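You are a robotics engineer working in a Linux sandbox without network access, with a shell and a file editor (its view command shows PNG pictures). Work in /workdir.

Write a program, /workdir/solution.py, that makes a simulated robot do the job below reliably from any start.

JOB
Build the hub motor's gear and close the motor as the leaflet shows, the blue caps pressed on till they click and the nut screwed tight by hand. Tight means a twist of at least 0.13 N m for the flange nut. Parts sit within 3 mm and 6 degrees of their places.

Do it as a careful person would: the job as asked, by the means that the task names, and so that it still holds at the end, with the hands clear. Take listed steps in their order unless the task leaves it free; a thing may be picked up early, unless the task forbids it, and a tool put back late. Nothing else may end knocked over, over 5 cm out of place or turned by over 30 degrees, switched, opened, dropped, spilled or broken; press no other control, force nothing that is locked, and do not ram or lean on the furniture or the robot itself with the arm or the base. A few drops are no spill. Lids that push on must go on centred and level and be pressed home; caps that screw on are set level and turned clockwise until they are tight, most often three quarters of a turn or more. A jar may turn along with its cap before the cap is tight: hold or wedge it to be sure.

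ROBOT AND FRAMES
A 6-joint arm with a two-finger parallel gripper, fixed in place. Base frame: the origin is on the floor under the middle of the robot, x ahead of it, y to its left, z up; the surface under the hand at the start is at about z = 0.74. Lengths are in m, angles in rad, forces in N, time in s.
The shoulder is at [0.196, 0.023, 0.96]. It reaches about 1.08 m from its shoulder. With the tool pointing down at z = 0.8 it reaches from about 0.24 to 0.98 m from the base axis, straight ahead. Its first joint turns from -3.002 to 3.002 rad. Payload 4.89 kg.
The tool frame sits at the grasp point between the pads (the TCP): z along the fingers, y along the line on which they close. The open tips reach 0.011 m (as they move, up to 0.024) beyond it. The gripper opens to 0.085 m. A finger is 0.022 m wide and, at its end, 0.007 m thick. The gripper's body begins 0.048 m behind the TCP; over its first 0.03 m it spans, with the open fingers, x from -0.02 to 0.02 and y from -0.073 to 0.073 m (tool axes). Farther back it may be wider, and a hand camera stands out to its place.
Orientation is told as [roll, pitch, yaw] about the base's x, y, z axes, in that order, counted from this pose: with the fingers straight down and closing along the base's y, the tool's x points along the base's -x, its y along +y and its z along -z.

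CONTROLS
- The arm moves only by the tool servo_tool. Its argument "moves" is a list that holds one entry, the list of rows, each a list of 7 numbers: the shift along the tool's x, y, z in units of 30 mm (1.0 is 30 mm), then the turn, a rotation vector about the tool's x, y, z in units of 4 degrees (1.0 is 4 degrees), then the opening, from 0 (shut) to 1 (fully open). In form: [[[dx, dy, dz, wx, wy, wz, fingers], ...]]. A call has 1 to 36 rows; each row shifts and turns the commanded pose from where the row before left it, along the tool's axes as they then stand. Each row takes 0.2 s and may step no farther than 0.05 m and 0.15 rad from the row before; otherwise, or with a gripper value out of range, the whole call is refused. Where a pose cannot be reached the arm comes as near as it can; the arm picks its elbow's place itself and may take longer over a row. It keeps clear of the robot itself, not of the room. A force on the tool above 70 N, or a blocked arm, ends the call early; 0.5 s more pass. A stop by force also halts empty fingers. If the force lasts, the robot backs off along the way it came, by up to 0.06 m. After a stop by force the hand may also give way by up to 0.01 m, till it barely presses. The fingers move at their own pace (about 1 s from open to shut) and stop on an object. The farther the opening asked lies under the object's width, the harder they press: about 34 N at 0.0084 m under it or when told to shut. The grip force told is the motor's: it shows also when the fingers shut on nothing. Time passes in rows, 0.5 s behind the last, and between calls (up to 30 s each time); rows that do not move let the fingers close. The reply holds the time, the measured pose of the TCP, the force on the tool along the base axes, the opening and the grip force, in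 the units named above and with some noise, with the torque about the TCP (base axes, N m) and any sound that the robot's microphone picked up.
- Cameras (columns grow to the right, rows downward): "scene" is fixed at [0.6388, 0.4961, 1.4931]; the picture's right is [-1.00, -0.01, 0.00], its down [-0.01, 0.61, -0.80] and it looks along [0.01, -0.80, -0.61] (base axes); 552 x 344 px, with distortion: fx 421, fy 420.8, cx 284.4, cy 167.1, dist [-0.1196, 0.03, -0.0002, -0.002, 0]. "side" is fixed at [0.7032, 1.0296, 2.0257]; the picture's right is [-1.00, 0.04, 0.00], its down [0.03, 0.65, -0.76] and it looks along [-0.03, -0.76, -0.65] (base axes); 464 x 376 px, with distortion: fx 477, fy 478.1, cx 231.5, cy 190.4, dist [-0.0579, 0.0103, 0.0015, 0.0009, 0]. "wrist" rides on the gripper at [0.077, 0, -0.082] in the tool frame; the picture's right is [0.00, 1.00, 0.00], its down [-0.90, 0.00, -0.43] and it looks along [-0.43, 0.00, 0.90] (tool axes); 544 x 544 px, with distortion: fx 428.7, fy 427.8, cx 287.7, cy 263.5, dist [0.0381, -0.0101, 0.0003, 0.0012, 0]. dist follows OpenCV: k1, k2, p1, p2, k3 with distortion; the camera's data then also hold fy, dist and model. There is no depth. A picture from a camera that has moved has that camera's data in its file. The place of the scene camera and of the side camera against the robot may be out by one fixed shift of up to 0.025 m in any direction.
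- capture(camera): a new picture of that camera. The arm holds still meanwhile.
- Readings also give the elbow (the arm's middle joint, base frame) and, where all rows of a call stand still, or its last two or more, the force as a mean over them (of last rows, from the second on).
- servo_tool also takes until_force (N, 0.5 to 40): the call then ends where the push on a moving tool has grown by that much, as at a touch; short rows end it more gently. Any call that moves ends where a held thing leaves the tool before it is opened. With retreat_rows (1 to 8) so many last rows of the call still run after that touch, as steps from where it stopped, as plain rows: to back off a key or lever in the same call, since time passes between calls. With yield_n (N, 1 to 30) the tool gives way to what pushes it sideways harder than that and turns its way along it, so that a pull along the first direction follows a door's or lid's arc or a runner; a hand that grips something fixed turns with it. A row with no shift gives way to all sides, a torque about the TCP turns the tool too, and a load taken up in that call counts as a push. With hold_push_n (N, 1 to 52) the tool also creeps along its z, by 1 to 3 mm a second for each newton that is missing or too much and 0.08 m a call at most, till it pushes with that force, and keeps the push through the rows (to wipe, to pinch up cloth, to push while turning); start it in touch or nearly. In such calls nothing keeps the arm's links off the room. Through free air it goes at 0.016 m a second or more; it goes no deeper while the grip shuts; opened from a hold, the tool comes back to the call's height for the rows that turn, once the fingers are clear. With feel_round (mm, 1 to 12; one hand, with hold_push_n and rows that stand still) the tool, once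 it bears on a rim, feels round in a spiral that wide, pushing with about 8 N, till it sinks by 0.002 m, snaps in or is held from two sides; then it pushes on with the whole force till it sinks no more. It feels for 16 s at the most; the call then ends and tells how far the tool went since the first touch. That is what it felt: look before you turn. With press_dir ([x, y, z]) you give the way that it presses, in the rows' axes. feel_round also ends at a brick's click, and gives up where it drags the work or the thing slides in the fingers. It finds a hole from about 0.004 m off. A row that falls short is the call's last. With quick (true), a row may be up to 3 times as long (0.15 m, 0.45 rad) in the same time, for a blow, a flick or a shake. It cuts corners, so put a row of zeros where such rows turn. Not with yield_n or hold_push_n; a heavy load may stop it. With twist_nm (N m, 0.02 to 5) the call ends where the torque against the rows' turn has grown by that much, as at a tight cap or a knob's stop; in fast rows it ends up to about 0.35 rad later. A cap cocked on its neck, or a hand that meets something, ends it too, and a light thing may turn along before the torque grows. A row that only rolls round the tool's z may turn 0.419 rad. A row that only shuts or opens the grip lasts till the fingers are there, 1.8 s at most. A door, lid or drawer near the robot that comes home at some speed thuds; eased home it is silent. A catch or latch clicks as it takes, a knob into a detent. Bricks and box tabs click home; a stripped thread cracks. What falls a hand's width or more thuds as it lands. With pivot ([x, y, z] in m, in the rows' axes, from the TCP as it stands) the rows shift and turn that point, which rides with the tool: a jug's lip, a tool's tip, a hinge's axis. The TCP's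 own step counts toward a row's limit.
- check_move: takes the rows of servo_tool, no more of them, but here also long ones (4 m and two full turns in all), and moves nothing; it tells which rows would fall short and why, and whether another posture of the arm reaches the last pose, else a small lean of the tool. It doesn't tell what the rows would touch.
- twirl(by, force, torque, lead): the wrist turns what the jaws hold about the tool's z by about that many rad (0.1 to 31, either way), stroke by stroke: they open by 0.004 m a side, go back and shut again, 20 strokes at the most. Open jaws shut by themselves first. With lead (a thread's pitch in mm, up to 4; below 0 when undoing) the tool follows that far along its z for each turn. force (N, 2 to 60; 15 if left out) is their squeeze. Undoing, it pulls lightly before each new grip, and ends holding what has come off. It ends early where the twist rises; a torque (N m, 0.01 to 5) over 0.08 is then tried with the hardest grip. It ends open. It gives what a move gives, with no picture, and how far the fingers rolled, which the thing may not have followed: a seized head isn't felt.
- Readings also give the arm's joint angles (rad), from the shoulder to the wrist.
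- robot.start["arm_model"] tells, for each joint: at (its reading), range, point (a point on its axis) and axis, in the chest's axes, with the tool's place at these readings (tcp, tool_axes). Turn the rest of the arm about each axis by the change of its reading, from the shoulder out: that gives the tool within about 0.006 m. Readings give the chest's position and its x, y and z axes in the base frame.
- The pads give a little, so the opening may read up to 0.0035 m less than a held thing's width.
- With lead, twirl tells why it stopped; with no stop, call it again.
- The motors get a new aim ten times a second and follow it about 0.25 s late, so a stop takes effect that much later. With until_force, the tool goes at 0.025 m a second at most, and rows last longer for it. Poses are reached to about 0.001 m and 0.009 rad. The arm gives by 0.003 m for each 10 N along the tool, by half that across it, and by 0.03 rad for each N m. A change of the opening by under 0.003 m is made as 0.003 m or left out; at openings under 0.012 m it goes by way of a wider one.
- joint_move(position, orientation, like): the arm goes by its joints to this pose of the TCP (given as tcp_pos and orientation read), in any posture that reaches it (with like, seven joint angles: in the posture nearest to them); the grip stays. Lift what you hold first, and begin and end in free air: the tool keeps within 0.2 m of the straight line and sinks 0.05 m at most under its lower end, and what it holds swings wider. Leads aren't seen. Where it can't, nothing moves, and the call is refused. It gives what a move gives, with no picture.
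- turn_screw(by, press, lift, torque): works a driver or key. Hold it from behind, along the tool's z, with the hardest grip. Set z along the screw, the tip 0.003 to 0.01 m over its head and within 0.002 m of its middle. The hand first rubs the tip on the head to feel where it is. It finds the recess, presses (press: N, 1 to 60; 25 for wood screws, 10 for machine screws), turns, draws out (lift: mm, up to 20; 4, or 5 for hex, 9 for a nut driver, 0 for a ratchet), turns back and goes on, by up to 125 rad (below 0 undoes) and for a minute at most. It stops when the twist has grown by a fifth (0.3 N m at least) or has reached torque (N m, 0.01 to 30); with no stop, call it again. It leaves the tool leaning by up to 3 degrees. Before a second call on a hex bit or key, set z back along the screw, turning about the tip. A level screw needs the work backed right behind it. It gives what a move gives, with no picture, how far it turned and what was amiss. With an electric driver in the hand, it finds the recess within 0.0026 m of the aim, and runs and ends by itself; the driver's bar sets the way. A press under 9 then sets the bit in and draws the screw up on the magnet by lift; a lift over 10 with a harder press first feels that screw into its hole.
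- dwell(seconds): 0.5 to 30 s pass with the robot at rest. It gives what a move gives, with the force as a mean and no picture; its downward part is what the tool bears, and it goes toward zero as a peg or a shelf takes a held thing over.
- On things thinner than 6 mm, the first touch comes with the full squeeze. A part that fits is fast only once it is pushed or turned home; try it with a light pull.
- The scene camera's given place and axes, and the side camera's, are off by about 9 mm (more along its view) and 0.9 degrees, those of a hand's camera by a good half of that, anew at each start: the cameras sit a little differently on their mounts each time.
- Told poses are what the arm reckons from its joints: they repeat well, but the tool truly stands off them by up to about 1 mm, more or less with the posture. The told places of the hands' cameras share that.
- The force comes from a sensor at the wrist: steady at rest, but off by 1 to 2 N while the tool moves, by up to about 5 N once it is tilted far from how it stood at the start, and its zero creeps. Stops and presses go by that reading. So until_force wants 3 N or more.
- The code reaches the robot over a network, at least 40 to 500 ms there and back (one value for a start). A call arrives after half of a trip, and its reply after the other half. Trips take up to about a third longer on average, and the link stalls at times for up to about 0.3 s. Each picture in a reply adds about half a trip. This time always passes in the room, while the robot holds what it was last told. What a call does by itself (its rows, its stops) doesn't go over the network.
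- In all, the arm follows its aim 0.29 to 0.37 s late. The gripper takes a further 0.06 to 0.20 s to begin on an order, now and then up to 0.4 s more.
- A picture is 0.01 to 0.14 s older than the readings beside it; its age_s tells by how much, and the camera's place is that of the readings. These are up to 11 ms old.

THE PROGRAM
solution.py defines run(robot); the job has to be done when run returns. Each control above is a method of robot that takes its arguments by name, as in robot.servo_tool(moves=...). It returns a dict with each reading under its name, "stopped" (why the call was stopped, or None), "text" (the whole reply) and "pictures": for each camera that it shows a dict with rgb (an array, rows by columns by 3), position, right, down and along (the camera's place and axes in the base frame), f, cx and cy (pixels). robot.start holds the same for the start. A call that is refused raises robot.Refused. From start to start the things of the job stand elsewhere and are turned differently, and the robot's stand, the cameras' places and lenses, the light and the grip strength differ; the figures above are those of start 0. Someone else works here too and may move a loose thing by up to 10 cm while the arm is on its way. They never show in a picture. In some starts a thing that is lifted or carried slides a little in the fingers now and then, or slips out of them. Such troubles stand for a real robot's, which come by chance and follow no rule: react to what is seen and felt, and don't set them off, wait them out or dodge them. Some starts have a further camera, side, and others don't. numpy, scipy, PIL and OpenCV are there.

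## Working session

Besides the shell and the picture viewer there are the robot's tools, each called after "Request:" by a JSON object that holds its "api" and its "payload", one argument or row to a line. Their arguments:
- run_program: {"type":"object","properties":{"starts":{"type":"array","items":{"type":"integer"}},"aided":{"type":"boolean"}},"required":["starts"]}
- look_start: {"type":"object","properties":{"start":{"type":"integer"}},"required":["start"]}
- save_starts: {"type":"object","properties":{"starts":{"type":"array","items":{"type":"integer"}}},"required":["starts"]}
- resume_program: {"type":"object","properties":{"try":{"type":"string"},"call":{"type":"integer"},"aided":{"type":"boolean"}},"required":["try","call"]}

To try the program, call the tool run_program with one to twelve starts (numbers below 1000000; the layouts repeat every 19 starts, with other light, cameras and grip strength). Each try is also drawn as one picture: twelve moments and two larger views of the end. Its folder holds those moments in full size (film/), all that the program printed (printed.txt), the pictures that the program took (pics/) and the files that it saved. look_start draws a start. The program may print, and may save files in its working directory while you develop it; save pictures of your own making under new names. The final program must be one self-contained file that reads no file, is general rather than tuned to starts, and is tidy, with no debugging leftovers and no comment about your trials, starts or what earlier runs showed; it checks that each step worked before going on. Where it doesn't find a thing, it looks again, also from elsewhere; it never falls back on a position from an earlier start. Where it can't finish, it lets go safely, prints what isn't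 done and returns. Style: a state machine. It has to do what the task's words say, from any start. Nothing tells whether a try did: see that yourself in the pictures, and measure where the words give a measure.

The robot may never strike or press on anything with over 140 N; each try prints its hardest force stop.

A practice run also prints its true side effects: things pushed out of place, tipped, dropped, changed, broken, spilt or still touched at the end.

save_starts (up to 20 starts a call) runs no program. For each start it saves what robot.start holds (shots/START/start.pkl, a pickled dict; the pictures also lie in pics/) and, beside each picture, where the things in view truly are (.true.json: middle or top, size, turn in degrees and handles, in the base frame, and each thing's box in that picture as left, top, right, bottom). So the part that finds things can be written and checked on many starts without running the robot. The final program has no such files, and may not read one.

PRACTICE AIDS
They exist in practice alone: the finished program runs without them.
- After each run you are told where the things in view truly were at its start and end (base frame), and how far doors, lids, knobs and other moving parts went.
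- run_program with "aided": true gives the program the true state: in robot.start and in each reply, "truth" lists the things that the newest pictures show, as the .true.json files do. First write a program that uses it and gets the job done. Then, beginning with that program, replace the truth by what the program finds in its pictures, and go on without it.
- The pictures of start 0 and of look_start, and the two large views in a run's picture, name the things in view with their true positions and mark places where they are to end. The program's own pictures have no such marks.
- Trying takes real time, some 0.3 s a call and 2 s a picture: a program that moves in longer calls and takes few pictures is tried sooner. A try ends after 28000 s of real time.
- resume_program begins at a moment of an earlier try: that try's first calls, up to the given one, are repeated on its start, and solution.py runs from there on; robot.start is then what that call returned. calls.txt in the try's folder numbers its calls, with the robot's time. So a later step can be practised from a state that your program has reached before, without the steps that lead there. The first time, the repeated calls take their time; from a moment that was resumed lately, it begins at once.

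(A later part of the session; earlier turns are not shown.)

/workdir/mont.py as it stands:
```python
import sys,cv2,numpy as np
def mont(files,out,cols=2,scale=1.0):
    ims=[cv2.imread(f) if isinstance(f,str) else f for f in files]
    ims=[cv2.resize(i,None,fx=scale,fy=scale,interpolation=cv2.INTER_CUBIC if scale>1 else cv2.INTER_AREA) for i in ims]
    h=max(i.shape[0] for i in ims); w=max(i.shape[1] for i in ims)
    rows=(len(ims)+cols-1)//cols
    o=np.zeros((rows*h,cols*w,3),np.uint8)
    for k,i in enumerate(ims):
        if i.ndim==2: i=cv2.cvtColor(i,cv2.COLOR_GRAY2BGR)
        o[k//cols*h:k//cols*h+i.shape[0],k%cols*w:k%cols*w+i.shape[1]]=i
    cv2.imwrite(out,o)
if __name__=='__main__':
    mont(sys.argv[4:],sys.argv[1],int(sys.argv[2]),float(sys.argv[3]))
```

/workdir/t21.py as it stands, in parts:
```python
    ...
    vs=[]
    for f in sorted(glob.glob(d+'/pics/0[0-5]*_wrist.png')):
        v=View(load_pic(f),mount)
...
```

Request:
{"api": "run_program", "payload": {
  "starts": [57,58,59,60,61,62,63,64]
}}

```text
start 57: the program ran to its end; ended at 818 s after 358 calls; force stops 0; side effects: none; picture: runs/017_start57/film.png
truly, at the start (base frame, m): planet carrier middle [0.828, -0.262, 0.754], turned -133.0 degrees; sun gear middle [0.778, -0.194, 0.751], turned -133.0 degrees; planet gear middle [0.918, -0.157, 0.746], turned -8.0 degrees; planet gear middle [0.837, -0.106, 0.746], turned 93.0 degrees; planet gear middle [0.979, -0.183, 0.746], turned -134.0 degrees; ring gear middle [0.53, -0.396, 0.746], turned -105.0 degrees; motor cover middle [0.453, -0.585, 0.763], turned 96.0 degrees; axle spacer middle [0.536, -0.203, 0.746], turned -176.0 degrees; pin cap middle [0.74, -0.049, 0.745], turned 153.0 degrees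; pin cap middle [0.625, -0.114, 0.745], turned -104.0 degrees; pin cap middle [0.756, -0.147, 0.745], turned 61.0 degrees; flange nut middle [0.583, -0.296, 0.747], turned -107.0 degrees
truly, at the end (base frame, m): planet carrier middle [0.692, -0.338, 0.82], turned -135.0 degrees; sun gear middle [0.686, -0.332, 0.826], turned -148.0 degrees; planet gear middle [0.694, -0.303, 0.821], turned -105.0 degrees; planet gear middle [0.707, -0.353, 0.821], turned 55.0 degrees; planet gear middle [0.657, -0.34, 0.821], turned -103.0 degrees; ring gear middle [0.687, -0.332, 0.822], turned -85.0 degrees; motor cover middle [0.686, -0.332, 0.838], turned 128.0 degrees; axle spacer middle [0.686, -0.332, 0.866], turned 177.0 degrees; pin cap middle [0.657, -0.34, 0.833], turned 176.0 degrees; pin cap middle [0.694, -0.303, 0.833], turned 166.0 degrees; pin cap middle [0.707, -0.353, 0.833], turned 31.0 degrees; flange nut middle [0.686, -0.332, 0.879], turned -87.0 degrees; hub motor leaflet middle [0.843, -0.514, 0.873], turned -137.0 degrees
  entry [-0.2  -0.23] short [-0.02 -0.07 -0.01] [-1.2, -0.8, 2.0] 
  touch 1.4 press True -0.3 [-8.8, 5.5, 37.5]
  seated [ 0.28 -0.21] 0.88 0.781
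pin cap 2 hover [-0.7  0.2  0. ] 0.88 room 0.077 True -0.26 0.0
  grip [-0.7  0.  27.3] [ 0.9 -0.5  0. ] 0.86 0.0148
  above [-0.1 -0.  -0. ] 0.86 -0.0 0.0148
  entry [ 0.17 -0.33] short [ 0.38 -0.29  0.2 ] [-0.9, -0.5, 2.0] 
  touch 1.4 press True -0.4 [-7.8, 4.2, 37.0]
  seated [ 0.69 -0.14] 0.91 0.781
pin cap 3 hover [-0.2 -0.2  0. ] 0.87 room 0.124 True -0.13 0.0
  grip [ 0.4 -0.  27.6] [ 0.5 -0.8 -0. ] 0.86 0.0148
  above [-0.2  0.1  0. ] 0.83 -0.0 0.0148
  entry [ 0.51 -1.05] short [ 0.86 -0.74  4.81] [-0.4, -0.2, 0.5] felt False stopped  short [ 1.   -0.14  0.01] [-1.1, -0.2, 8.3] 
  touch 1.4 press True -0.4 [-7.7, 6.4, 37.7]
  seated [-0.83 -0.14] 0.91 0.781
ring gear hover [-1.  -0.1  0. ] 0.86 room 0.037 True -0.65 0.35
  grip [-1.8 51.4 29.2] [-2.4 -0.6 -0.9] 0.89 0.0092
  above [ 0.3 -0.5  0.4] 0.81 0.0 0.0092
  entry [35.46 -0.35] short [0.52 0.12 0.63] [0.4, -0.3, -1.3] 
  seated [ 0.97 -0.42] 0.58 0.781
motor cover hover [-1.5  0.7  0. ] 0.89 room 0.135 True -1.04 0.0
  grip [-0.2 -0.  54.3] [ 0.2 -0.6 -0. ] 0.76 0.0356
  above [ 0.5  0.2 -0. ] 0.8 -0.0 0.0356
  entry [-0.56 -0.66] short [-0.32 -0.28 -0.3 ] [-0.6, 0.0, -1.9] 
  seated [ 0.   -0.14] 0.95 0.781
axle spacer hover [-0.2  0.2  0. ] 0.77 room 0.062 True -0.39 0.0
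  grip [ 0.2  0.  27.4] [ 0.1 -0.5 -0. ] 0.6 0.022
  above [ 0.2 -0.5 -0. ] 0.61 0.0 0.022
  entry [0.04 0.58] short [ 0.06  0.   28.3 ] [-0.1, -0.5, 0.2] felt False stopped  short [ 0.67 -0.49  0.11] [-0.6, -0.4, 0.3] 
  seated [-0.42 -0.28] 0.8 0.781
flange nut hover [-0.7 -0.1  0. ] 0.89 room 0.009 False -0.82 -0.15
  grip [-6.7 -0.  31.6] [ 0.3 -0.5 -0. ] 0.9 0.022
flange nut: stopped on the way: stopped in row 4: the held thing left the tool; the commanded pose is now the measured one
   at 603.7 set_down
flange nut hover [-0.1  0.1  0. ] 0.71 room 0.007 True -0.58 0.0
  grip [-0.1  0.  29.2] [ 0.2 -0.6 -0. ] 0.85 0.022
  above [0.  0.1 0. ] 0.6 -0.013 0.022
  entry [-0.25  0.58] short [ 0.91 -0.25  0.31] [-1.1, -1.0, 0.9] 
  twirl None [ 0.6854 -0.3322  0.9092] [0.12, -0.11, -0.01] False 0.0328
  twirl None [ 0.6857 -0.3319  0.9058] [0.1, -0.09, 0.01] False 0.0328
  twirl the twist at the wrist rose to the torque asked for [ 0.6856 -0.3322  0.905 ] [0.0, -0.18, -0.02] False 0.0336
  nut proud 0.7
  seated [0.07 0.76] 0.76 0.299
The gear is built and the motor is closed.

start 58: the program ran to its end; ended at 319 s after 153 calls; force stops 0; side effects: none; picture: runs/017_start58/film.png
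truly, at the start (base frame, m): planet carrier middle [0.808, -0.214, 0.754], turned -35.0 degrees; sun gear middle [0.732, -0.276, 0.751], turned 104.0 degrees; planet gear middle [0.668, 0.061, 0.746], turned 153.0 degrees; planet gear middle [0.746, 0.066, 0.746], turned -34.0 degrees; planet gear middle [0.809, -0.03, 0.746], turned 118.0 degrees; ring gear middle [0.456, -0.419, 0.746], turned -21.0 degrees; motor cover middle [0.381, -0.643, 0.763], turned 6.0 degrees; axle spacer middle [0.369, -0.272, 0.746], turned 20.0 degrees; pin cap middle [0.591, -0.112, 0.745], turned -177.0 degrees; pin cap middle [0.571, -0.036, 0.745], turned 160.0 degrees; pin cap middle [0.771, 0.021, 0.745], turned -36.0 degrees; flange nut middle [0.486, -0.188, 0.747], turned 46.0 degrees
truly, at the end (base frame, m): planet carrier middle [0.583, -0.289, 0.82], turned -15.0 degrees; sun gear middle [0.58, -0.296, 0.826], turned 96.0 degrees; planet gear middle [0.668, 0.061, 0.746], turned 153.0 degrees; planet gear middle [0.746, 0.066, 0.746], turned -34.0 degrees; planet gear middle [0.809, -0.03, 0.746], turned 118.0 degrees; ring gear middle [0.456, -0.419, 0.746], turned -21.0 degrees; motor cover middle [0.381, -0.643, 0.763], turned 6.0 degrees; axle spacer middle [0.369, -0.272, 0.746], turned 20.0 degrees; pin cap middle [0.591, -0.112, 0.745], turned -177.0 degrees; pin cap middle [0.571, -0.036, 0.745], turned 160.0 degrees; pin cap middle [0.771, 0.021, 0.745], turned -36.0 degrees; flange nut middle [0.486, -0.188, 0.747], turned 46.0 degrees; hub motor leaflet middle [0.829, -0.513, 0.873], turned -128.0 degrees
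motor [ 0.5808 -0.2957  0.7393] mount [ 0.0019 -0.0034  0.0105  0.002  -0.0119  0.0098] 0.25 [-44.8 -44.8]
leaflet (array([ 0.88911992, -0.28913969]), array([ 0.62985057, -0.62080729]))
parts 12
planet carrier hover [ 0.8 -1.3  0. ] 0.45 room 0.038 True -1.14 0.0
  grip [27.5 -0.  28. ] [-0.4 -0.3 -0. ] 0.45 0.0201
  above [-0.1  0.2 -0. ] 0.5 0.007 0.0201
  entry [0.18 0.48] short [ 0.3  -0.39  0.2 ] [-0.3, -0.1, -1.2] 
  seated [0.28 0.28] 0.56 -0.004
sun gear hover [-0.2 -0.8  0. ] 0.69 room 0.012 True -0.52 0.0
  grip [-0.2  0.  37.3] [-0.2  0.  -0. ] 0.88 0.0196
  above [-0.1 -0.1 -0. ] 0.56 0.0 0.0196
  entry [-0.42 -1.06] sun gear: it is no longer in the fingers as it was taken
   at 153.0 insert
The sun gear wasn't found.
Not done: sun gear, planet gear 1, planet gear 2, planet gear 3, pin cap 1, pin cap 2, pin cap 3, ring gear, motor cover, axle spacer, flange nut

start 59: the program ran to its end; ended at 327 s after 163 calls; force stops 0; side effects: none; picture: runs/017_start59/film.png
truly, at the start (base frame, m): planet carrier middle [0.646, -0.177, 0.754], turned -40.0 degrees; sun gear middle [0.552, -0.116, 0.751], turned -115.0 degrees; planet gear middle [0.531, -0.004, 0.746], turned 41.0 degrees; planet gear middle [0.766, 0.022, 0.746], turned -135.0 degrees; planet gear middle [0.77, -0.119, 0.746], turned -144.0 degrees; ring gear middle [0.442, -0.375, 0.746], turned -68.0 degrees; motor cover middle [0.292, -0.533, 0.763], turned 16.0 degrees; axle spacer middle [0.468, -0.185, 0.746], turned 149.0 degrees; pin cap middle [0.433, -0.125, 0.745], turned 32.0 degrees; pin cap middle [0.594, -0.02, 0.745], turned -129.0 degrees; pin cap middle [0.619, 0.019, 0.745], turned 43.0 degrees; flange nut middle [0.236, -0.337, 0.747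], turned 58.0 degrees
truly, at the end (base frame, m): planet carrier middle [0.547, -0.254, 0.82], turned -15.0 degrees; sun gear middle [0.653, -0.145, 0.752], turned -103.0 degrees; planet gear middle [0.531, -0.004, 0.746], turned 41.0 degrees; planet gear middle [0.766, 0.022, 0.746], turned -135.0 degrees; planet gear middle [0.77, -0.119, 0.746], turned -144.0 degrees; ring gear middle [0.442, -0.375, 0.746], turned -68.0 degrees; motor cover middle [0.292, -0.533, 0.763], turned 16.0 degrees; axle spacer middle [0.468, -0.185, 0.746], turned 149.0 degrees; pin cap middle [0.433, -0.125, 0.745], turned 32.0 degrees; pin cap middle [0.594, -0.02, 0.745], turned -129.0 degrees; pin cap middle [0.619, 0.019, 0.745], turned 43.0 degrees; flange nut middle [0.236, -0.337, 0.747], turned 58.0 degrees; hub motor leaflet middle [0.693, -0.507, 0.873], turned -139.0 degrees
motor [ 0.5438 -0.2616  0.7395] mount [ 0.0047 -0.0016  0.0024  0.0044  0.0026  0.0058] 0.13 [-45. -45.]
leaflet (array([ 0.78712798, -0.29948062]), array([ 0.46318342, -0.58723271]))
parts 12
planet carrier hover [0.1 0.1 0. ] 0.42 room -0.005 False -1.22 -0.6
  grip [30.9 -0.  14. ] [ 1.7 -0.4 -1.2] 0.3 0.02
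planet carrier hover [0.3 0.1 0. ] 0.53 room 0.041 True 0.36 0.0
  grip [27.  -0.  27.4] [-0.2 -0.8 -0. ] 0.48 0.02
  above [-0.1  0.   0. ] 0.42 0.004 0.02
  entry [-0.19  0.98] short [0.29 0.17 0.12] [0.1, 0.8, 1.9] 
  seated [ 0.14 -0.42] 0.59 0.007
sun gear hover [-0.6 -0.5  0. ] 0.71 room 0.012 True 0.79 0.0
  grip [ 0.7 -0.  38.2] [-0.6 -1.  -0. ] 0.88 0.0196
sun gear: stopped on the way: stopped in row 8: the held thing left the tool; the commanded pose is now the measured one
   at 165.2 carry
The sun gear wasn't found.
Not done: sun gear, planet gear 1, planet gear 2, planet gear 3, pin cap 1, pin cap 2, pin cap 3, ring gear, motor cover, axle spacer, flange nut

start 60: the program ran to its end; ended at 855 s after 382 calls; force stops 0; side effects: none; picture: runs/017_start60/film.png
truly, at the start (base frame, m): planet carrier middle [0.906, -0.045, 0.754], turned 62.0 degrees; sun gear middle [0.84, -0.119, 0.751], turned -11.0 degrees; planet gear middle [0.69, -0.047, 0.746], turned -132.0 degrees; planet gear middle [0.823, 0.111, 0.746], turned -101.0 degrees; planet gear middle [0.998, 0.094, 0.746], turned -147.0 degrees; ring gear middle [0.57, -0.286, 0.746], turned -120.0 degrees; motor cover middle [0.411, -0.476, 0.763], turned 42.0 degrees; axle spacer middle [0.623, 0.024, 0.746], turned 143.0 degrees; pin cap middle [0.654, 0.051, 0.745], turned 34.0 degrees; pin cap middle [0.803, 0.03, 0.745], turned -149.0 degrees; pin cap middle [0.761, 0.045, 0.745], turned -164.0 degrees; flange nut middle [0.585, -0.083, 0.747], turned 89.0 degrees
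truly, at the end (base frame, m): planet carrier middle [0.688, -0.183, 0.82], turned -15.0 degrees; sun gear middle [0.686, -0.191, 0.826], turned -22.0 degrees; planet gear middle [0.706, -0.212, 0.821], turned -108.0 degrees; planet gear middle [0.693, -0.162, 0.821], turned 146.0 degrees; planet gear middle [0.657, -0.198, 0.821], turned -107.0 degrees; ring gear middle [0.686, -0.191, 0.822], turned -144.0 degrees; motor cover middle [0.685, -0.191, 0.838], turned 78.0 degrees; axle spacer middle [0.686, -0.191, 0.866], turned 125.0 degrees; pin cap middle [0.707, -0.212, 0.833], turned -19.0 degrees; pin cap middle [0.657, -0.198, 0.833], turned -150.0 degrees; flange nut middle [0.686, -0.191, 0.879], turned 70.0 degrees; hub motor leaflet middle [0.928, -0.394, 0.873], turned -132.0 degrees
pped  short [ 2.17  0.51 -0.07] [-0.7, -0.2, 0.7] 
  touch 0.8 press True -0.9 [-5.3, 3.3, 37.8]
  seated [-0.97  0.  ] 0.85 0.781
pin cap 2 hover [-0.8  0.1  0. ] 0.9 room 0.023 True 0.0 0.0
  grip [ 0.9  0.  27.7] [ 0.4 -0.3  0. ] 0.7 0.0148
  above [-0.3 -0.4  0. ] 0.78 -0.0 0.0148
  entry [0.21 0.25] short [-0.01  0.01  5.9 ] [0.1, -0.6, 0.9] felt False stopped  short [ 2.48 -0.19  0.  ] [0.2, -0.4, 1.0] 
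  touch 0.6 press True -0.7 [-6.3, 3.2, 38.0]
  seated [-0.35  0.42] 0.9 0.781
pin cap 3 hover [-0.6  0.6  0. ] 0.91 room 0.086 True 0.0 0.0
  grip [-0.7  0.  27.1] [ 0.8 -0.4  0. ] 0.69 0.0148
  above [-0.1 -0.1  0. ] 0.65 -0.0 0.0148
  entry [0.98 0.15] short [0.69 0.24 4.19] [-0.1, 0.2, 0.6] felt False stopped  short [-0.1   1.41 -0.2 ] [0.3, -0.3, 0.5] 
  touch 0.8 press True -0.4 [-2.5, 0.4, 4.6]
  seated [-0.07  0.62] 0.89 0.781
ring gear hover [ 0.7 -1.1  0. ] 0.73 room 0.049 True -0.52 0.35
  grip [-3.  51.3 30.5] [-0.3 -0.3 -0.1] 0.94 0.0091
  above [-1.2 -0.  -0.4] 0.92 -0.0 0.0091
  entry [34.9   0.21] short [ 0.76 -0.26  2.33] [-0.3, -1.2, -2.0] felt False  ring gear: it stuck 0.0024 m above its place
   at 526.5 insert
ring gear hover [ 6.  -1.1  0. ] 0.9 room 0.015 True -0.65 0.35
  grip [ -2.2 -51.3  29.6] [ 0.2 -0.6  0.1] 0.96 0.0091
  above [-0.6 -0.3 -0.2] 0.88 0.0 0.0091
  entry [34.75 -1.26] short [ 0.29 -0.38  0.97] [-0.9, -0.5, -2.5] 
  seated [-0.97 -1.25] 0.63 0.781
motor cover hover [ 0.1 -0.1  0. ] 0.82 room 0.252 True -0.91 0.0
  grip [ 0.5  0.  54.2] [ 0.4 -0.4  0. ] 0.7 0.0359
  above [-0.   0.1  0. ] 0.67 0.0 0.0359
  entry [-0.22  0.21] short [-0.33  0.51 -0.21] [0.2, -0.6, -1.8] 
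  seated [-0.14  0.28] 0.92 0.781
axle spacer hover [0.2 0.8 0. ] 0.78 room 0.06 True 0.0 0.0
  grip [-0.1  0.  27.4] [ 0.4 -0.6  0. ] 0.64 0.0216
  above [ 0.2 -0.1 -0. ] 0.54 0.0 0.0216
  entry [-0.47  0.22] short [-0.09  0.3   0.3 ] [0.4, -0.4, 0.7] 
  seated [-0.21 -0.62] 0.79 0.781
flange nut hover [0.8 0.  0. ] 0.72 room 0.019 True -0.02 0.0
  grip [ 0.1 -0.  29.7] [ 0.2 -0.4  0. ] 0.67 0.0192
  above [0. 0. 0.] 0.42 0.038 0.0192
  entry [0.38 0.11] short [ 0.51  0.64 -0.1 ] [-0.7, 0.0, 0.9] 
  twirl None [ 0.6851 -0.1905  0.9079] [0.02, -0.05, 0.0] False 0.0291
  twirl None [ 0.6861 -0.1905  0.9043] [0.05, 0.0, -0.01] False 0.0291
  twirl the twist at the wrist rose to the torque asked for [ 0.6862 -0.1904  0.9039] [0.0, -0.03, 0.0] False 0.0291
  nut proud 0.1
  seated [ 0.   -0.35] 0.73 0.964
The gear is built and the motor is closed.

start 61: the program ran to its end; ended at 798 s after 372 calls; force stops 0; side effects: none; picture: runs/017_start61/film.png
truly, at the start (base frame, m): planet carrier middle [0.901, -0.239, 0.754], turned -161.0 degrees; sun gear middle [0.783, -0.196, 0.751], turned -33.0 degrees; planet gear middle [0.696, -0.147, 0.746], turned 149.0 degrees; planet gear middle [0.831, 0.002, 0.746], turned -38.0 degrees; planet gear middle [1.015, -0.166, 0.746], turned -61.0 degrees; ring gear middle [0.605, -0.446, 0.746], turned 6.0 degrees; motor cover middle [0.51, -0.609, 0.763], turned 155.0 degrees; axle spacer middle [0.461, -0.298, 0.746], turned 58.0 degrees; pin cap middle [0.598, -0.138, 0.745], turned 10.0 degrees; pin cap middle [0.86, -0.035, 0.745], turned 169.0 degrees; pin cap middle [0.898, 0.033, 0.745], turned -51.0 degrees; flange nut middle [0.582, -0.304, 0.747], turned 118.0 degrees
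truly, at the end (base frame, m): planet carrier middle [0.728, -0.303, 0.82], turned -135.0 degrees; sun gear middle [0.722, -0.297, 0.826], turned 62.0 degrees; planet gear middle [0.743, -0.318, 0.821], turned 126.0 degrees; planet gear middle [0.693, -0.305, 0.821], turned -13.0 degrees; planet gear middle [0.73, -0.268, 0.821], turned -150.0 degrees; ring gear middle [0.722, -0.296, 0.822], turned 23.0 degrees; motor cover middle [0.721, -0.296, 0.838], turned -170.0 degrees; axle spacer middle [0.722, -0.297, 0.866], turned 71.0 degrees; pin cap middle [0.743, -0.318, 0.833], turned -21.0 degrees; flange nut middle [0.721, -0.297, 0.879], turned 92.0 degrees; hub motor leaflet middle [0.953, -0.476, 0.873], turned -128.0 degrees
149
  above [ 0.4  0.4 -0. ] 0.76 0.0 0.0149
  entry [-0.13 -0.87] short [-0.26 -0.75 -0.1 ] [-0.5, -0.2, 1.6] 
  touch 0.6 press True -1.2 [-8.4, 5.4, 36.8]
  seated [ 0.14 -0.62] 0.87 0.783
pin cap 2 hover [ 0.1 -0.4  0. ] 0.89 room 0.042 True 0.0 0.0
  grip [ 0.3 -0.  27.5] [ 0.8 -0.1  0. ] 0.86 0.0149
  above [-0.2  0.6  0. ] 0.61 -0.0 0.0149
  entry [-0.72  0.43] short [-0.65  0.31 -0.2 ] [-0.1, 0.0, 1.5] 
  touch 0.6 press True -1.4 [-7.7, 3.7, 36.7]
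  seated [ 0.83 -0.07] 0.89 0.783
pin cap 3 hover [ 0.6 -0.4  0. ] 0.89 room 0.169 True 0.0 0.0
  grip [-0.4  0.  27.8] [ 0.5  0.  -0. ] 0.89 0.0149
  above [-0.2  0.2  0. ] 0.78 0.0 0.0149
  entry [0.16 0.05] short [ 0.08 -0.22  0.  ] [0.2, -1.6, 1.8] 
  touch 0.7 press True -1.1 [-7.7, 5.3, 37.8]
  seated [-0.21 -0.14] 0.9 0.783
ring gear hover [-0.4 -0.6  0. ] 0.83 room 0.03 True -0.65 0.35
  grip [-2.8 51.4 30.3] [-2.9  0.2 -1.1] 0.93 0.0092
  above [-0.3  0.4  0.2] 0.85 -0.0 0.0092
  entry [35.41  0.18] short [0.46 0.51 0.56] [-0.6, -0.3, -0.1] 
  seated [1.53 0.56] 0.61 0.783
ring gear: it lies off centre
   at 469.0 inspect
  grip [-5.  51.4 29.5] [-0.2 -0.9 -0.1] 0.5 0.0092
  above [0.3 1.3 0.1] 0.88 0.0 0.0092
  entry [34.7   0.48] short [0.43 0.69 0.05] [0.1, -0.9, -1.1] 
  seated [0.28 1.11] 0.58 0.783
motor cover hover [-1.4  0.6  0. ] 0.91 room 0.195 True -0.91 0.0
motor cover: the fingers closed to 0.0000 m
   at 517.0 take
motor cover hover [0.  0.1 0. ] 0.91 room 0.249 True -1.04 0.0
  grip [-0.3 -0.  54.9] [-0.3  0.2 -0. ] 0.82 0.036
  above [-0.3  0.1  0. ] 0.71 -0.0 0.036
  entry [-0.52  0.64] short [0.04 0.37 0.1 ] [-0.1, -1.7, -1.5] 
  seated [0.   0.69] 0.94 0.783
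axle spacer hover [-0.6  0.3  0. ] 0.79 room 0.08 True -0.65 0.0
  grip [ 0.4 -0.  27.5] [-0.   0.2 -0. ] 0.66 0.0221
  above [ 0.  -0.1  0. ] 0.54 -0.0 0.0221
  entry [0.02 0.88] short [ 0.08 -0.19  0.61] [0.0, 0.0, 2.4] 
  seated [ 0.   -0.76] 0.78 0.783
flange nut hover [-0.6 -0.5  0. ] 0.8 room 0.012 True -0.01 0.0
  grip [-0.6  0.  30.3] [ 0.3  0.2 -0. ] 0.81 0.0221
  above [-0. -0.  0.] 0.59 0.025 0.0221
  entry [0.18 0.15] short [ 0.19 -0.07  0.  ] [0.4, -0.9, 1.3] 
  twirl None [ 0.7219 -0.2965  0.9096] [0.14, 0.02, 0.01] False 0.0329
  twirl None [ 0.7215 -0.2965  0.9055] [0.02, 0.03, 0.01] False 0.0324
  twirl the twist at the wrist rose to the torque asked for [ 0.7217 -0.2963  0.9051] [-0.03, -0.05, 0.01] False 0.0331
  nut proud -0.0
  seated [-0.14  0.56] 0.71 0.276
The gear is built and the motor is closed.

start 62: the program ran to its end; ended at 1059 s after 418 calls; force stops 0; side effects: none; picture: runs/017_start62/film.png
truly, at the start (base frame, m): planet carrier middle [0.846, -0.201, 0.754], turned 101.0 degrees; sun gear middle [0.622, -0.106, 0.751], turned 161.0 degrees; planet gear middle [0.729, -0.143, 0.746], turned 154.0 degrees; planet gear middle [0.716, 0.036, 0.746], turned -77.0 degrees; planet gear middle [0.871, 0.052, 0.746], turned -52.0 degrees; ring gear middle [0.4, -0.334, 0.746], turned -38.0 degrees; motor cover middle [0.355, -0.527, 0.763], turned 136.0 degrees; axle spacer middle [0.483, -0.133, 0.746], turned -52.0 degrees; pin cap middle [0.544, -0.129, 0.745], turned 154.0 degrees; pin cap middle [0.556, 0.041, 0.745], turned -174.0 degrees; pin cap middle [0.744, 0.091, 0.745], turned 120.0 degrees; flange nut middle [0.238, -0.376, 0.747], turned -174.0 degrees
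truly, at the end (base frame, m): planet carrier middle [0.572, -0.228, 0.82], turned 105.0 degrees; sun gear middle [0.58, -0.226, 0.826], turned -103.0 degrees; planet gear middle [0.601, -0.247, 0.821], turned 123.0 degrees; planet gear middle [0.588, -0.198, 0.821], turned -173.0 degrees; planet gear middle [0.552, -0.234, 0.821], turned 7.0 degrees; ring gear middle [0.581, -0.226, 0.822], turned 22.0 degrees; motor cover middle [0.58, -0.226, 0.838], turned 173.0 degrees; axle spacer middle [0.58, -0.226, 0.866], turned -61.0 degrees; pin cap middle [0.601, -0.248, 0.833], turned 117.0 degrees; pin cap middle [0.588, -0.197, 0.833], turned 72.0 degrees; flange nut middle [0.58, -0.226, 0.879], turned -146.0 degrees; hub motor leaflet middle [0.711, -0.497, 0.873], turned -140.0 degrees
.88 room 0.048 True -0.52 0.0
  grip [-0.   0.  28.4] [ 0.4  0.5 -0. ] 0.88 0.0148
  above [-0.  -0.1  0. ] 0.75 -0.0 0.0148
  entry [0.17 0.12] short [-0.16 -0.33  4.61] [0.3, 0.1, -0.6] felt False stopped  short [ 1.79 -1.14 -0.18] [0.4, 0.1, 0.3] 
  touch 0.9 press True -0.4 [-0.9, 0.5, 3.6]
  seated [-0.14 -0.83] 0.89 0.782
ring gear hover [ 0.1 -0.3  0. ] 0.9 room 0.034 True -0.78 0.35
  grip [-1.6 51.4 29.8] [-2.5  0.5 -0.9] 0.95 0.0092
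  above [-1.   0.2 -0.1] 0.79 0.0 0.0092
  entry [36.15  0.07] short [ 1.23 -0.26  1.93] [0.6, 0.1, -2.3] felt False  ring gear: it stuck 0.0022 m above its place
   at 632.2 insert
ring gear hover [2.5 0.1 0. ] 0.91 room 0.019 True -0.78 0.35
  grip [ -2.9 -51.3  29.8] [-1.3  0.2 -0.5] 0.97 0.0092
ring gear: stopped on the way: stopped in row 5: the held thing left the tool; the commanded pose is now the measured one
   at 669.5 carry
ring gear hover [0. 0. 0.] 0.89 room 0.04 True -0.78 0.35
  grip [-2.  51.4 30.1] [-1.8  0.5 -0.6] 0.96 0.0092
  above [ 0.1 -0.2  0.2] 0.82 0.0 0.0092
  entry [3.55e+01 1.00e-02] short [ 0.88 -0.21  0.66] [0.7, -0.4, -3.8] 
  seated [0.56 0.  ] 0.58 0.782
motor cover hover [-0.1  0.1  0. ] 0.89 room 0.113 True -1.04 0.0
  grip [ 0.7 -0.  54. ] [-1.   0.4 -0. ] 0.79 0.036
  above [-0.5  0.1  0. ] 0.71 -0.0 0.036
  entry [-0.06 -0.66] short [ 0.04 -0.42  0.3 ] [0.9, -0.3, -3.3] 
  seated [0.42 0.14] 0.94 0.782
axle spacer hover [0.4 0.1 0. ] 0.76 room 0.022 True -0.26 0.0
  grip [-0.2  0.  27.6] [-0.   0.5  0. ] 0.62 0.0216
axle spacer: stopped on the way: stopped in row 6: the held thing left the tool; the commanded pose is now the measured one
   at 792.0 lift
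axle spacer hover [ 0.  -0.2  0. ] 0.77 room 0.022 True -0.26 0.0
  grip [ 0.  -0.  26.7] [ 0.6  0.6 -0. ] 0.61 0.0216
  above [-0.1 -0.2  0. ] 0.53 -0.0 0.0216
  entry [-0.63 -0.52] short [-0.31 -0.26  0.6 ] [0.8, -0.4, 0.5] 
  seated [-0.42  0.  ] 0.75 0.782
flange nut hover [-0.1  0.1  0. ] 0.85 room 0.212 True -0.95 0.0
  grip [-0.3 -0.  29.6] [-0.2  0.5 -0. ] 0.77 0.022
  above [ 0.2 -0.   0. ] 0.62 0.013 0.022
  entry [-0.49  0.75] short [ 0.1  -0.72  0.21] [0.2, -0.5, 0.6] 
  twirl None [ 0.5806 -0.2261  0.9086] [0.13, 0.03, -0.01] False 0.0328
  twirl None [ 0.5795 -0.2262  0.9049] [0.13, 0.11, 0.01] False 0.0336
  twirl the twist at the wrist rose to the torque asked for [ 0.5795 -0.2261  0.9044] [0.19, 0.06, -0.01] False 0.0332
  nut proud 0.2
  seated [-0.14  0.14] 0.74 0.342
The gear is built and the motor is closed.

start 63: the program ran to its end; ended at 784 s after 369 calls; force stops 0; side effects: none; picture: runs/017_start63/film.png
truly, at the start (base frame, m): planet carrier middle [0.769, 0.086, 0.754], turned 33.0 degrees; sun gear middle [0.682, -0.119, 0.751], turned -41.0 degrees; planet gear middle [0.773, -0.179, 0.746], turned -109.0 degrees; planet gear middle [0.777, -0.092, 0.746], turned -102.0 degrees; planet gear middle [0.934, -0.134, 0.746], turned 169.0 degrees; ring gear middle [0.445, -0.33, 0.746], turned -15.0 degrees; motor cover middle [0.315, -0.494, 0.763], turned -112.0 degrees; axle spacer middle [0.593, -0.142, 0.746], turned 81.0 degrees; pin cap middle [0.584, -0.05, 0.745], turned 117.0 degrees; pin cap middle [0.66, -0.051, 0.745], turned -120.0 degrees; pin cap middle [0.644, 0.018, 0.745], turned 13.0 degrees; flange nut middle [0.543, -0.195, 0.747], turned -156.0 degrees
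truly, at the end (base frame, m): planet carrier middle [0.618, -0.253, 0.82], turned -15.0 degrees; sun gear middle [0.616, -0.261, 0.826], turned -59.0 degrees; planet gear middle [0.637, -0.282, 0.821], turned -139.0 degrees; planet gear middle [0.624, -0.232, 0.821], turned 152.0 degrees; planet gear middle [0.587, -0.269, 0.821], turned -175.0 degrees; ring gear middle [0.616, -0.261, 0.822], turned 4.0 degrees; motor cover middle [0.616, -0.261, 0.838], turned -77.0 degrees; axle spacer middle [0.616, -0.261, 0.866], turned 102.0 degrees; pin cap middle [0.637, -0.282, 0.833], turned 80.0 degrees; pin cap middle [0.623, -0.232, 0.833], turned 143.0 degrees; pin cap middle [0.587, -0.269, 0.833], turned 28.0 degrees; flange nut middle [0.615, -0.261, 0.879], turned -148.0 degrees; hub motor leaflet middle [0.733, -0.572, 0.873], turned -139.0 degrees
0.4  0.1 -0. ] 0.65 0.0 0.0148
  entry [-0.7   0.06] short [-0.09 -0.18 -1.4 ] [-0.4, -0.7, -1.8] 
  touch 0.2 press True -0.1 [-1.4, -0.3, 2.5]
  seated [-0.07 -0.28] 0.87 0.785
pin cap 2 hover [-0.7 -0.1  0. ] 0.9 room 0.036 True -0.13 0.0
  grip [-0.  -0.  27.4] [ 0.4  0.7 -0. ] 0.86 0.0148
  above [-0.3  1.1 -0. ] 0.55 -0.0 0.0148
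  entry [ 0.35 -0.47] short [-0.2  -0.16 -0.2 ] [0.1, -0.8, -0.2] 
  touch 1.2 press True -0.1 [-0.9, 0.4, 3.4]
  seated [0.9  0.21] 0.87 0.785
pin cap 3 hover [-0.1 -1.1  0. ] 0.9 room 0.115 True -0.0 0.0
  grip [ 0.2  0.  27.9] [0.8 0.7 0. ] 0.85 0.0148
  above [-0.1  0.2 -0. ] 0.64 -0.0 0.0148
  entry [ 1.23 -0.06] short [0.62 0.38 0.2 ] [-0.5, -0.5, 0.1] 
  touch 1.4 press True 0.1 [-1.2, 1.5, 3.7]
  seated [ 0.21 -0.07] 0.88 0.785
ring gear hover [-0.3 -0.8  0. ] 0.92 room 0.052 True -0.65 0.35
  grip [-1.6 51.4 29.1] [-2.2  0.6 -0.8] 0.78 0.0094
  above [-0.4 -0.4  0.1] 0.69 -0.0 0.0094
  entry [34.35  0.72] short [0.29 0.76 1.18] [-0.4, 0.1, -3.6] 
  seated [1.53 0.97] 0.58 0.785
ring gear: it lies off centre
   at 453.3 inspect
  grip [-4.2 51.3 28.5] [0.2 0.9 0.1] 0.6 0.0094
  above [-0.1 -0.7 -0. ] 0.7 0.0 0.0094
  entry [35.12 -0.48] short [-0.42  0.12  0.32] [-0.2, -0.1, -4.1] 
  seated [0.97 0.28] 0.56 0.785
motor cover hover [-0.3 -0.4  0. ] 0.93 room 0.216 True -1.05 0.0
  grip [ 0.3 -0.  54.6] [-0.9  0.7 -0. ] 0.89 0.0355
  above [ 0.2 -0.2  0. ] 0.82 0.0 0.0355
  entry [-0.39 -0.26] short [-0.39 -0.15 -0.1 ] [-0.7, -0.3, -3.6] 
  seated [0.69 0.28] 0.94 0.785
axle spacer hover [-0.3 -1.3  0. ] 0.77 room 0.005 True -0.79 0.0
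  grip [ 0.   0.  27.3] [-0.3  0.6  0. ] 0.69 0.0218
  above [ 0.1  0.5 -0. ] 0.59 -0.0 0.0218
  entry [-0.    0.19] short [-0.09 -0.3   0.2 ] [-0.7, -0.7, -0.2] 
  seated [0.21 0.76] 0.73 0.785
flange nut hover [-0.2 -0.8  0. ] 0.64 room 0.006 False -0.63 0.0
  grip [-6.8  0.  29.7] [-0.6  0.7 -0. ] 0.67 0.0218
flange nut hover [ 0.9 -0.5  0. ] 0.77 room 0.049 True -0.64 0.0
  grip [ 0.5  0.  29.2] [-0.4  0.6 -0. ] 0.77 0.0218
  above [ 0.1  0.1 -0. ] 0.54 -0.013 0.0218
  entry [ 0.14 -1.01] short [ 0.19 -0.65 -0.2 ] [-0.7, -0.4, -0.3] 
  twirl None [ 0.6149 -0.2616  0.9069] [-0.03, -0.19, -0.01] False 0.0328
  twirl None [ 0.6151 -0.2611  0.9031] [0.06, -0.17, 0.01] False 0.0328
  twirl the twist at the wrist rose to the torque asked for [ 0.6151 -0.2614  0.9027] [0.04, -0.12, 0.01] False 0.0331
  nut proud 0.4
  seated [-0.28  0.35] 0.72 0.295
The gear is built and the motor is closed.

start 64: the program ran to its end; ended at 991 s after 428 calls; force stops 0; side effects: none; picture: runs/017_start64/film.png
truly, at the start (base frame, m): planet carrier middle [0.902, -0.205, 0.754], turned -164.0 degrees; sun gear middle [0.815, -0.113, 0.751], turned 164.0 degrees; planet gear middle [0.773, -0.027, 0.746], turned 151.0 degrees; planet gear middle [1.038, 0.034, 0.746], turned 91.0 degrees; planet gear middle [1.015, -0.176, 0.746], turned 36.0 degrees; ring gear middle [0.609, -0.413, 0.746], turned 27.0 degrees; motor cover middle [0.489, -0.55, 0.763], turned -5.0 degrees; axle spacer middle [0.502, -0.238, 0.746], turned -67.0 degrees; pin cap middle [0.705, -0.112, 0.745], turned 68.0 degrees; pin cap middle [0.826, -0.011, 0.745], turned 53.0 degrees; pin cap middle [0.844, -0.083, 0.745], turned 130.0 degrees; flange nut middle [0.555, -0.31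, 0.747], turned -38.0 degrees
truly, at the end (base frame, m): planet carrier middle [0.714, -0.299, 0.82], turned 105.0 degrees; sun gear middle [0.721, -0.297, 0.826], turned 139.0 degrees; planet gear middle [0.742, -0.318, 0.821], turned 107.0 degrees; planet gear middle [0.693, -0.305, 0.821], turned 113.0 degrees; planet gear middle [0.729, -0.268, 0.821], turned -57.0 degrees; ring gear middle [0.721, -0.298, 0.822], turned -21.0 degrees; motor cover middle [0.721, -0.297, 0.838], turned 24.0 degrees; axle spacer middle [0.722, -0.297, 0.866], turned -61.0 degrees; pin cap middle [0.743, -0.318, 0.833], turned 34.0 degrees; pin cap middle [0.729, -0.268, 0.833], turned -51.0 degrees; pin cap middle [0.692, -0.305, 0.833], turned 159.0 degrees; flange nut middle [0.721, -0.297, 0.879], turned -83.0 degrees; hub motor leaflet middle [0.943, -0.553, 0.873], turned -142.0 degrees
 press True -0.9 [-7.8, 4.5, 36.7]
  seated [ 0.42 -0.76] 0.88 0.78
pin cap 3 hover [-0.8  0.3  0. ] 0.89 room 0.021 True -0.26 0.0
  grip [-0.4 -0.  28.2] [ 0.7 -1.1  0. ] 0.66 0.0149
  above [-0.  -0.1 -0. ] 0.7 -0.0 0.0149
  entry [ 1.03 -0.43] short [ 0.43 -0.52 -0.  ] [0.3, -0.9, 1.3] 
  touch 0.9 press True -1.2 [-7.0, 5.0, 37.8]
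  seated [-0.35 -0.42] 0.89 0.78
ring gear hover [-0.3 -0.1  0. ] 0.89 room 0.031 True -0.65 0.35
  grip [-1.7 51.4 30. ] [-1.4 -0.8 -0.5] 0.82 0.0096
  above [-3.8 -0.9 -1.3] 0.54 -0.0 0.0089
ring gear: it slid in the fingers
   at 570.7 carry
ring gear hover [ 4.7 -1.9  0. ] 0.88 room 0.104 True -0.13 0.35
  grip [ -2.2 -51.4  29.4] [-1.1 -0.9 -0.4] 0.8 0.0092
  above [-0.1 -0.4 -0. ] 0.84 -0.0 0.0092
  entry [35.24 -1.22] short [ 0.8  -1.07  1.07] [-0.5, -0.2, -1.2] 
  seated [-1.39 -1.81] 0.59 0.78
ring gear: it lies off centre
   at 625.5 inspect
  grip [ -3.7 -51.4  28.4] [ 0.8 -1.1  0.3] 0.58 0.0092
  above [-0.2  0.  -0.1] 0.84 -0.0 0.0092
  entry [35.09 -0.34] short [-0.   -0.41  0.58] [-0.2, -0.6, -0.9] 
  seated [ 0.   -1.25] 0.58 0.78
motor cover hover [-1.1  1.1  0. ] 0.9 room 0.194 True -0.91 0.0
  grip [-1.1 -0.  53.8] [ 1.3 -0.8 -0. ] 0.78 0.036
  above [-0.   0.1 -0. ] 0.78 -0.0 0.036
  entry [ 0.59 -0.17] short [-0.31  0.51  0.  ] [0.6, -0.6, -1.8] 
  seated [ 0.14 -0.14] 0.94 0.78
axle spacer hover [0.3 0.5 0. ] 0.74 room 0.059 True -0.52 0.0
  grip [ 0.2  0.  26.7] [ 0.9 -1.1 -0. ] 0.61 0.0216
  above [0. 0. 0.] 0.59 0.0 0.0216
  entry [-0.08 -0.86] short [ 0.13 -0.02  0.6 ] [0.5, -1.0, 1.2] 
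  seated [-0.56 -0.56] 0.77 0.78
flange nut hover [0.  0.3 0. ] 0.69 room 0.019 True -0.66 0.0
  grip [-0.8  0.  29.3] [ 1. -1. -0.] 0.79 0.0221
flange nut: stopped on the way: stopped in row 6: the held thing left the tool; the commanded pose is now the measured one
   at 761.9 carry
flange nut hover [-0.1  0.2  0. ] 0.72 room 0.026 True -0.39 0.0
  grip [ 0.2  0.  29.1] [ 0.8 -0.9 -0. ] 0.79 0.0221
  above [ 0.1 -0.   0. ] 0.61 0.012 0.0221
  entry [-0.59 -0.38] short [-0.14  0.46  3.3 ] [0.0, -1.6, -0.5] felt False stopped  short [-0.05  0.56  0.2 ] [0.7, -0.8, 1.0] 
  twirl None [ 0.7215 -0.2963  0.9074] [0.14, -0.04, 0.0] False 0.0329
  twirl None [ 0.7208 -0.2964  0.9035] [0.08, 0.02, -0.01] False 0.0329
  twirl the twist at the wrist rose to the torque asked for [ 0.7209 -0.2962  0.9024] [0.09, 0.01, 0.0] False 0.0331
  nut proud 0.2
  seated [-0.07 -0.69] 0.69 0.381
The gear is built and the motor is closed.
```

```bash
cd /workdir && for s in 57 58 59 60 61 62 63 64; do echo == $s; grep -v "^  \(grip\|above\|seated\|touch\|twirl\|nut\)" runs/017_start$s/printed.txt | grep -v "hover" | grep -v "^  entry.*] $" | cut -c1-220 | tail -n +4; done; ls runs/017_start59/pics/*.png | sed 's/.*\///;s/_wrist.png//' | tr '\n' ' '; echo; ls runs/017_start58/pics/*.png | sed 's/.*\///;s/_wrist.png//' | tr '\n' ' '
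```

```text
== 57
flange nut: stopped on the way: stopped in row 4: the held thing left the tool; the commanded pose is now the measured one
   at 603.7 set_down
The gear is built and the motor is closed.
== 58
  entry [-0.42 -1.06] sun gear: it is no longer in the fingers as it was taken
   at 153.0 insert
The sun gear wasn't found.
Not done: sun gear, planet gear 1, planet gear 2, planet gear 3, pin cap 1, pin cap 2, pin cap 3, ring gear, motor cover, axle spacer, flange nut
== 59
sun gear: stopped on the way: stopped in row 8: the held thing left the tool; the commanded pose is now the measured one
   at 165.2 carry
The sun gear wasn't found.
Not done: sun gear, planet gear 1, planet gear 2, planet gear 3, pin cap 1, pin cap 2, pin cap 3, ring gear, motor cover, axle spacer, flange nut
== 60
planet gear 2: it isn't where it was seen
   at 194.9 approach
  entry [34.9   0.21] short [ 0.76 -0.26  2.33] [-0.3, -1.2, -2.0] felt False  ring gear: it stuck 0.0024 m above its place
   at 526.5 insert
The gear is built and the motor is closed.
== 61
ring gear: it lies off centre
   at 469.0 inspect
motor cover: the fingers closed to 0.0000 m
   at 517.0 take
The gear is built and the motor is closed.
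== 62
pin cap 3: it slid in the fingers
   at 503.1 carry
  entry [36.15  0.07] short [ 1.23 -0.26  1.93] [0.6, 0.1, -2.3] felt False  ring gear: it stuck 0.0022 m above its place
   at 632.2 insert
ring gear: stopped on the way: stopped in row 5: the held thing left the tool; the commanded pose is now the measured one
   at 669.5 carry
axle spacer: stopped on the way: stopped in row 6: the held thing left the tool; the commanded pose is now the measured one
   at 792.0 lift
The gear is built and the motor is closed.
== 63
planet gear 2: it isn't where it was seen
   at 188.7 approach
ring gear: it lies off centre
   at 453.3 inspect
The gear is built and the motor is closed.
== 64
pin cap 2: it isn't where it was seen
   at 432.8 approach
ring gear: it slid in the fingers
   at 570.7 carry
ring gear: it lies off centre
   at 625.5 inspect
flange nut: stopped on the way: stopped in row 6: the held thing left the tool; the commanded pose is now the measured one
   at 761.9 carry
The gear is built and the motor is closed.
000_scene.png 000_side.png 000 005 007 010 012 015 017 020 022 025 027 031 035 038 040 043 046 050 056 071 078 083 095 098 104 115 119 121 123 126 128 130 133 135 138 141 143 148 151 154 158 160 162 165 167 169 171 174 176 178 180 183 185 188 190 193 
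000_scene.png 000_side.png 000 005 007 010 012 015 017 020 022 025 027 031 035 039 043 046 049 053 060 065 078 082 088 093 106 110 113 117 119 122 124 126 129 132 136 138 142 145 148 152 154 157 159 161 163 166 168 170 173 175 178 180 183 
```

```bash
cd /workdir && P=runs/017_start59/pics; Q=runs/017_start58/pics; python3 mont.py v/a.png 3 0.9 $P/{104,115,119}_wrist.png $Q/{088,093,106}_wrist.png; sed -n 88,100p runs/017_start58/calls.txt
```

```text
88 176.1 s servo_tool
89 176.4 s capture
90 180.4 s servo_tool
91 181.9 s servo_tool
92 182.2 s capture
93 186.2 s servo_tool
94 186.5 s capture
95 190.5 s servo_tool
96 190.8 s capture
97 194.8 s servo_tool
98 195.1 s capture
99 199.1 s servo_tool
100 199.4 s capture
```

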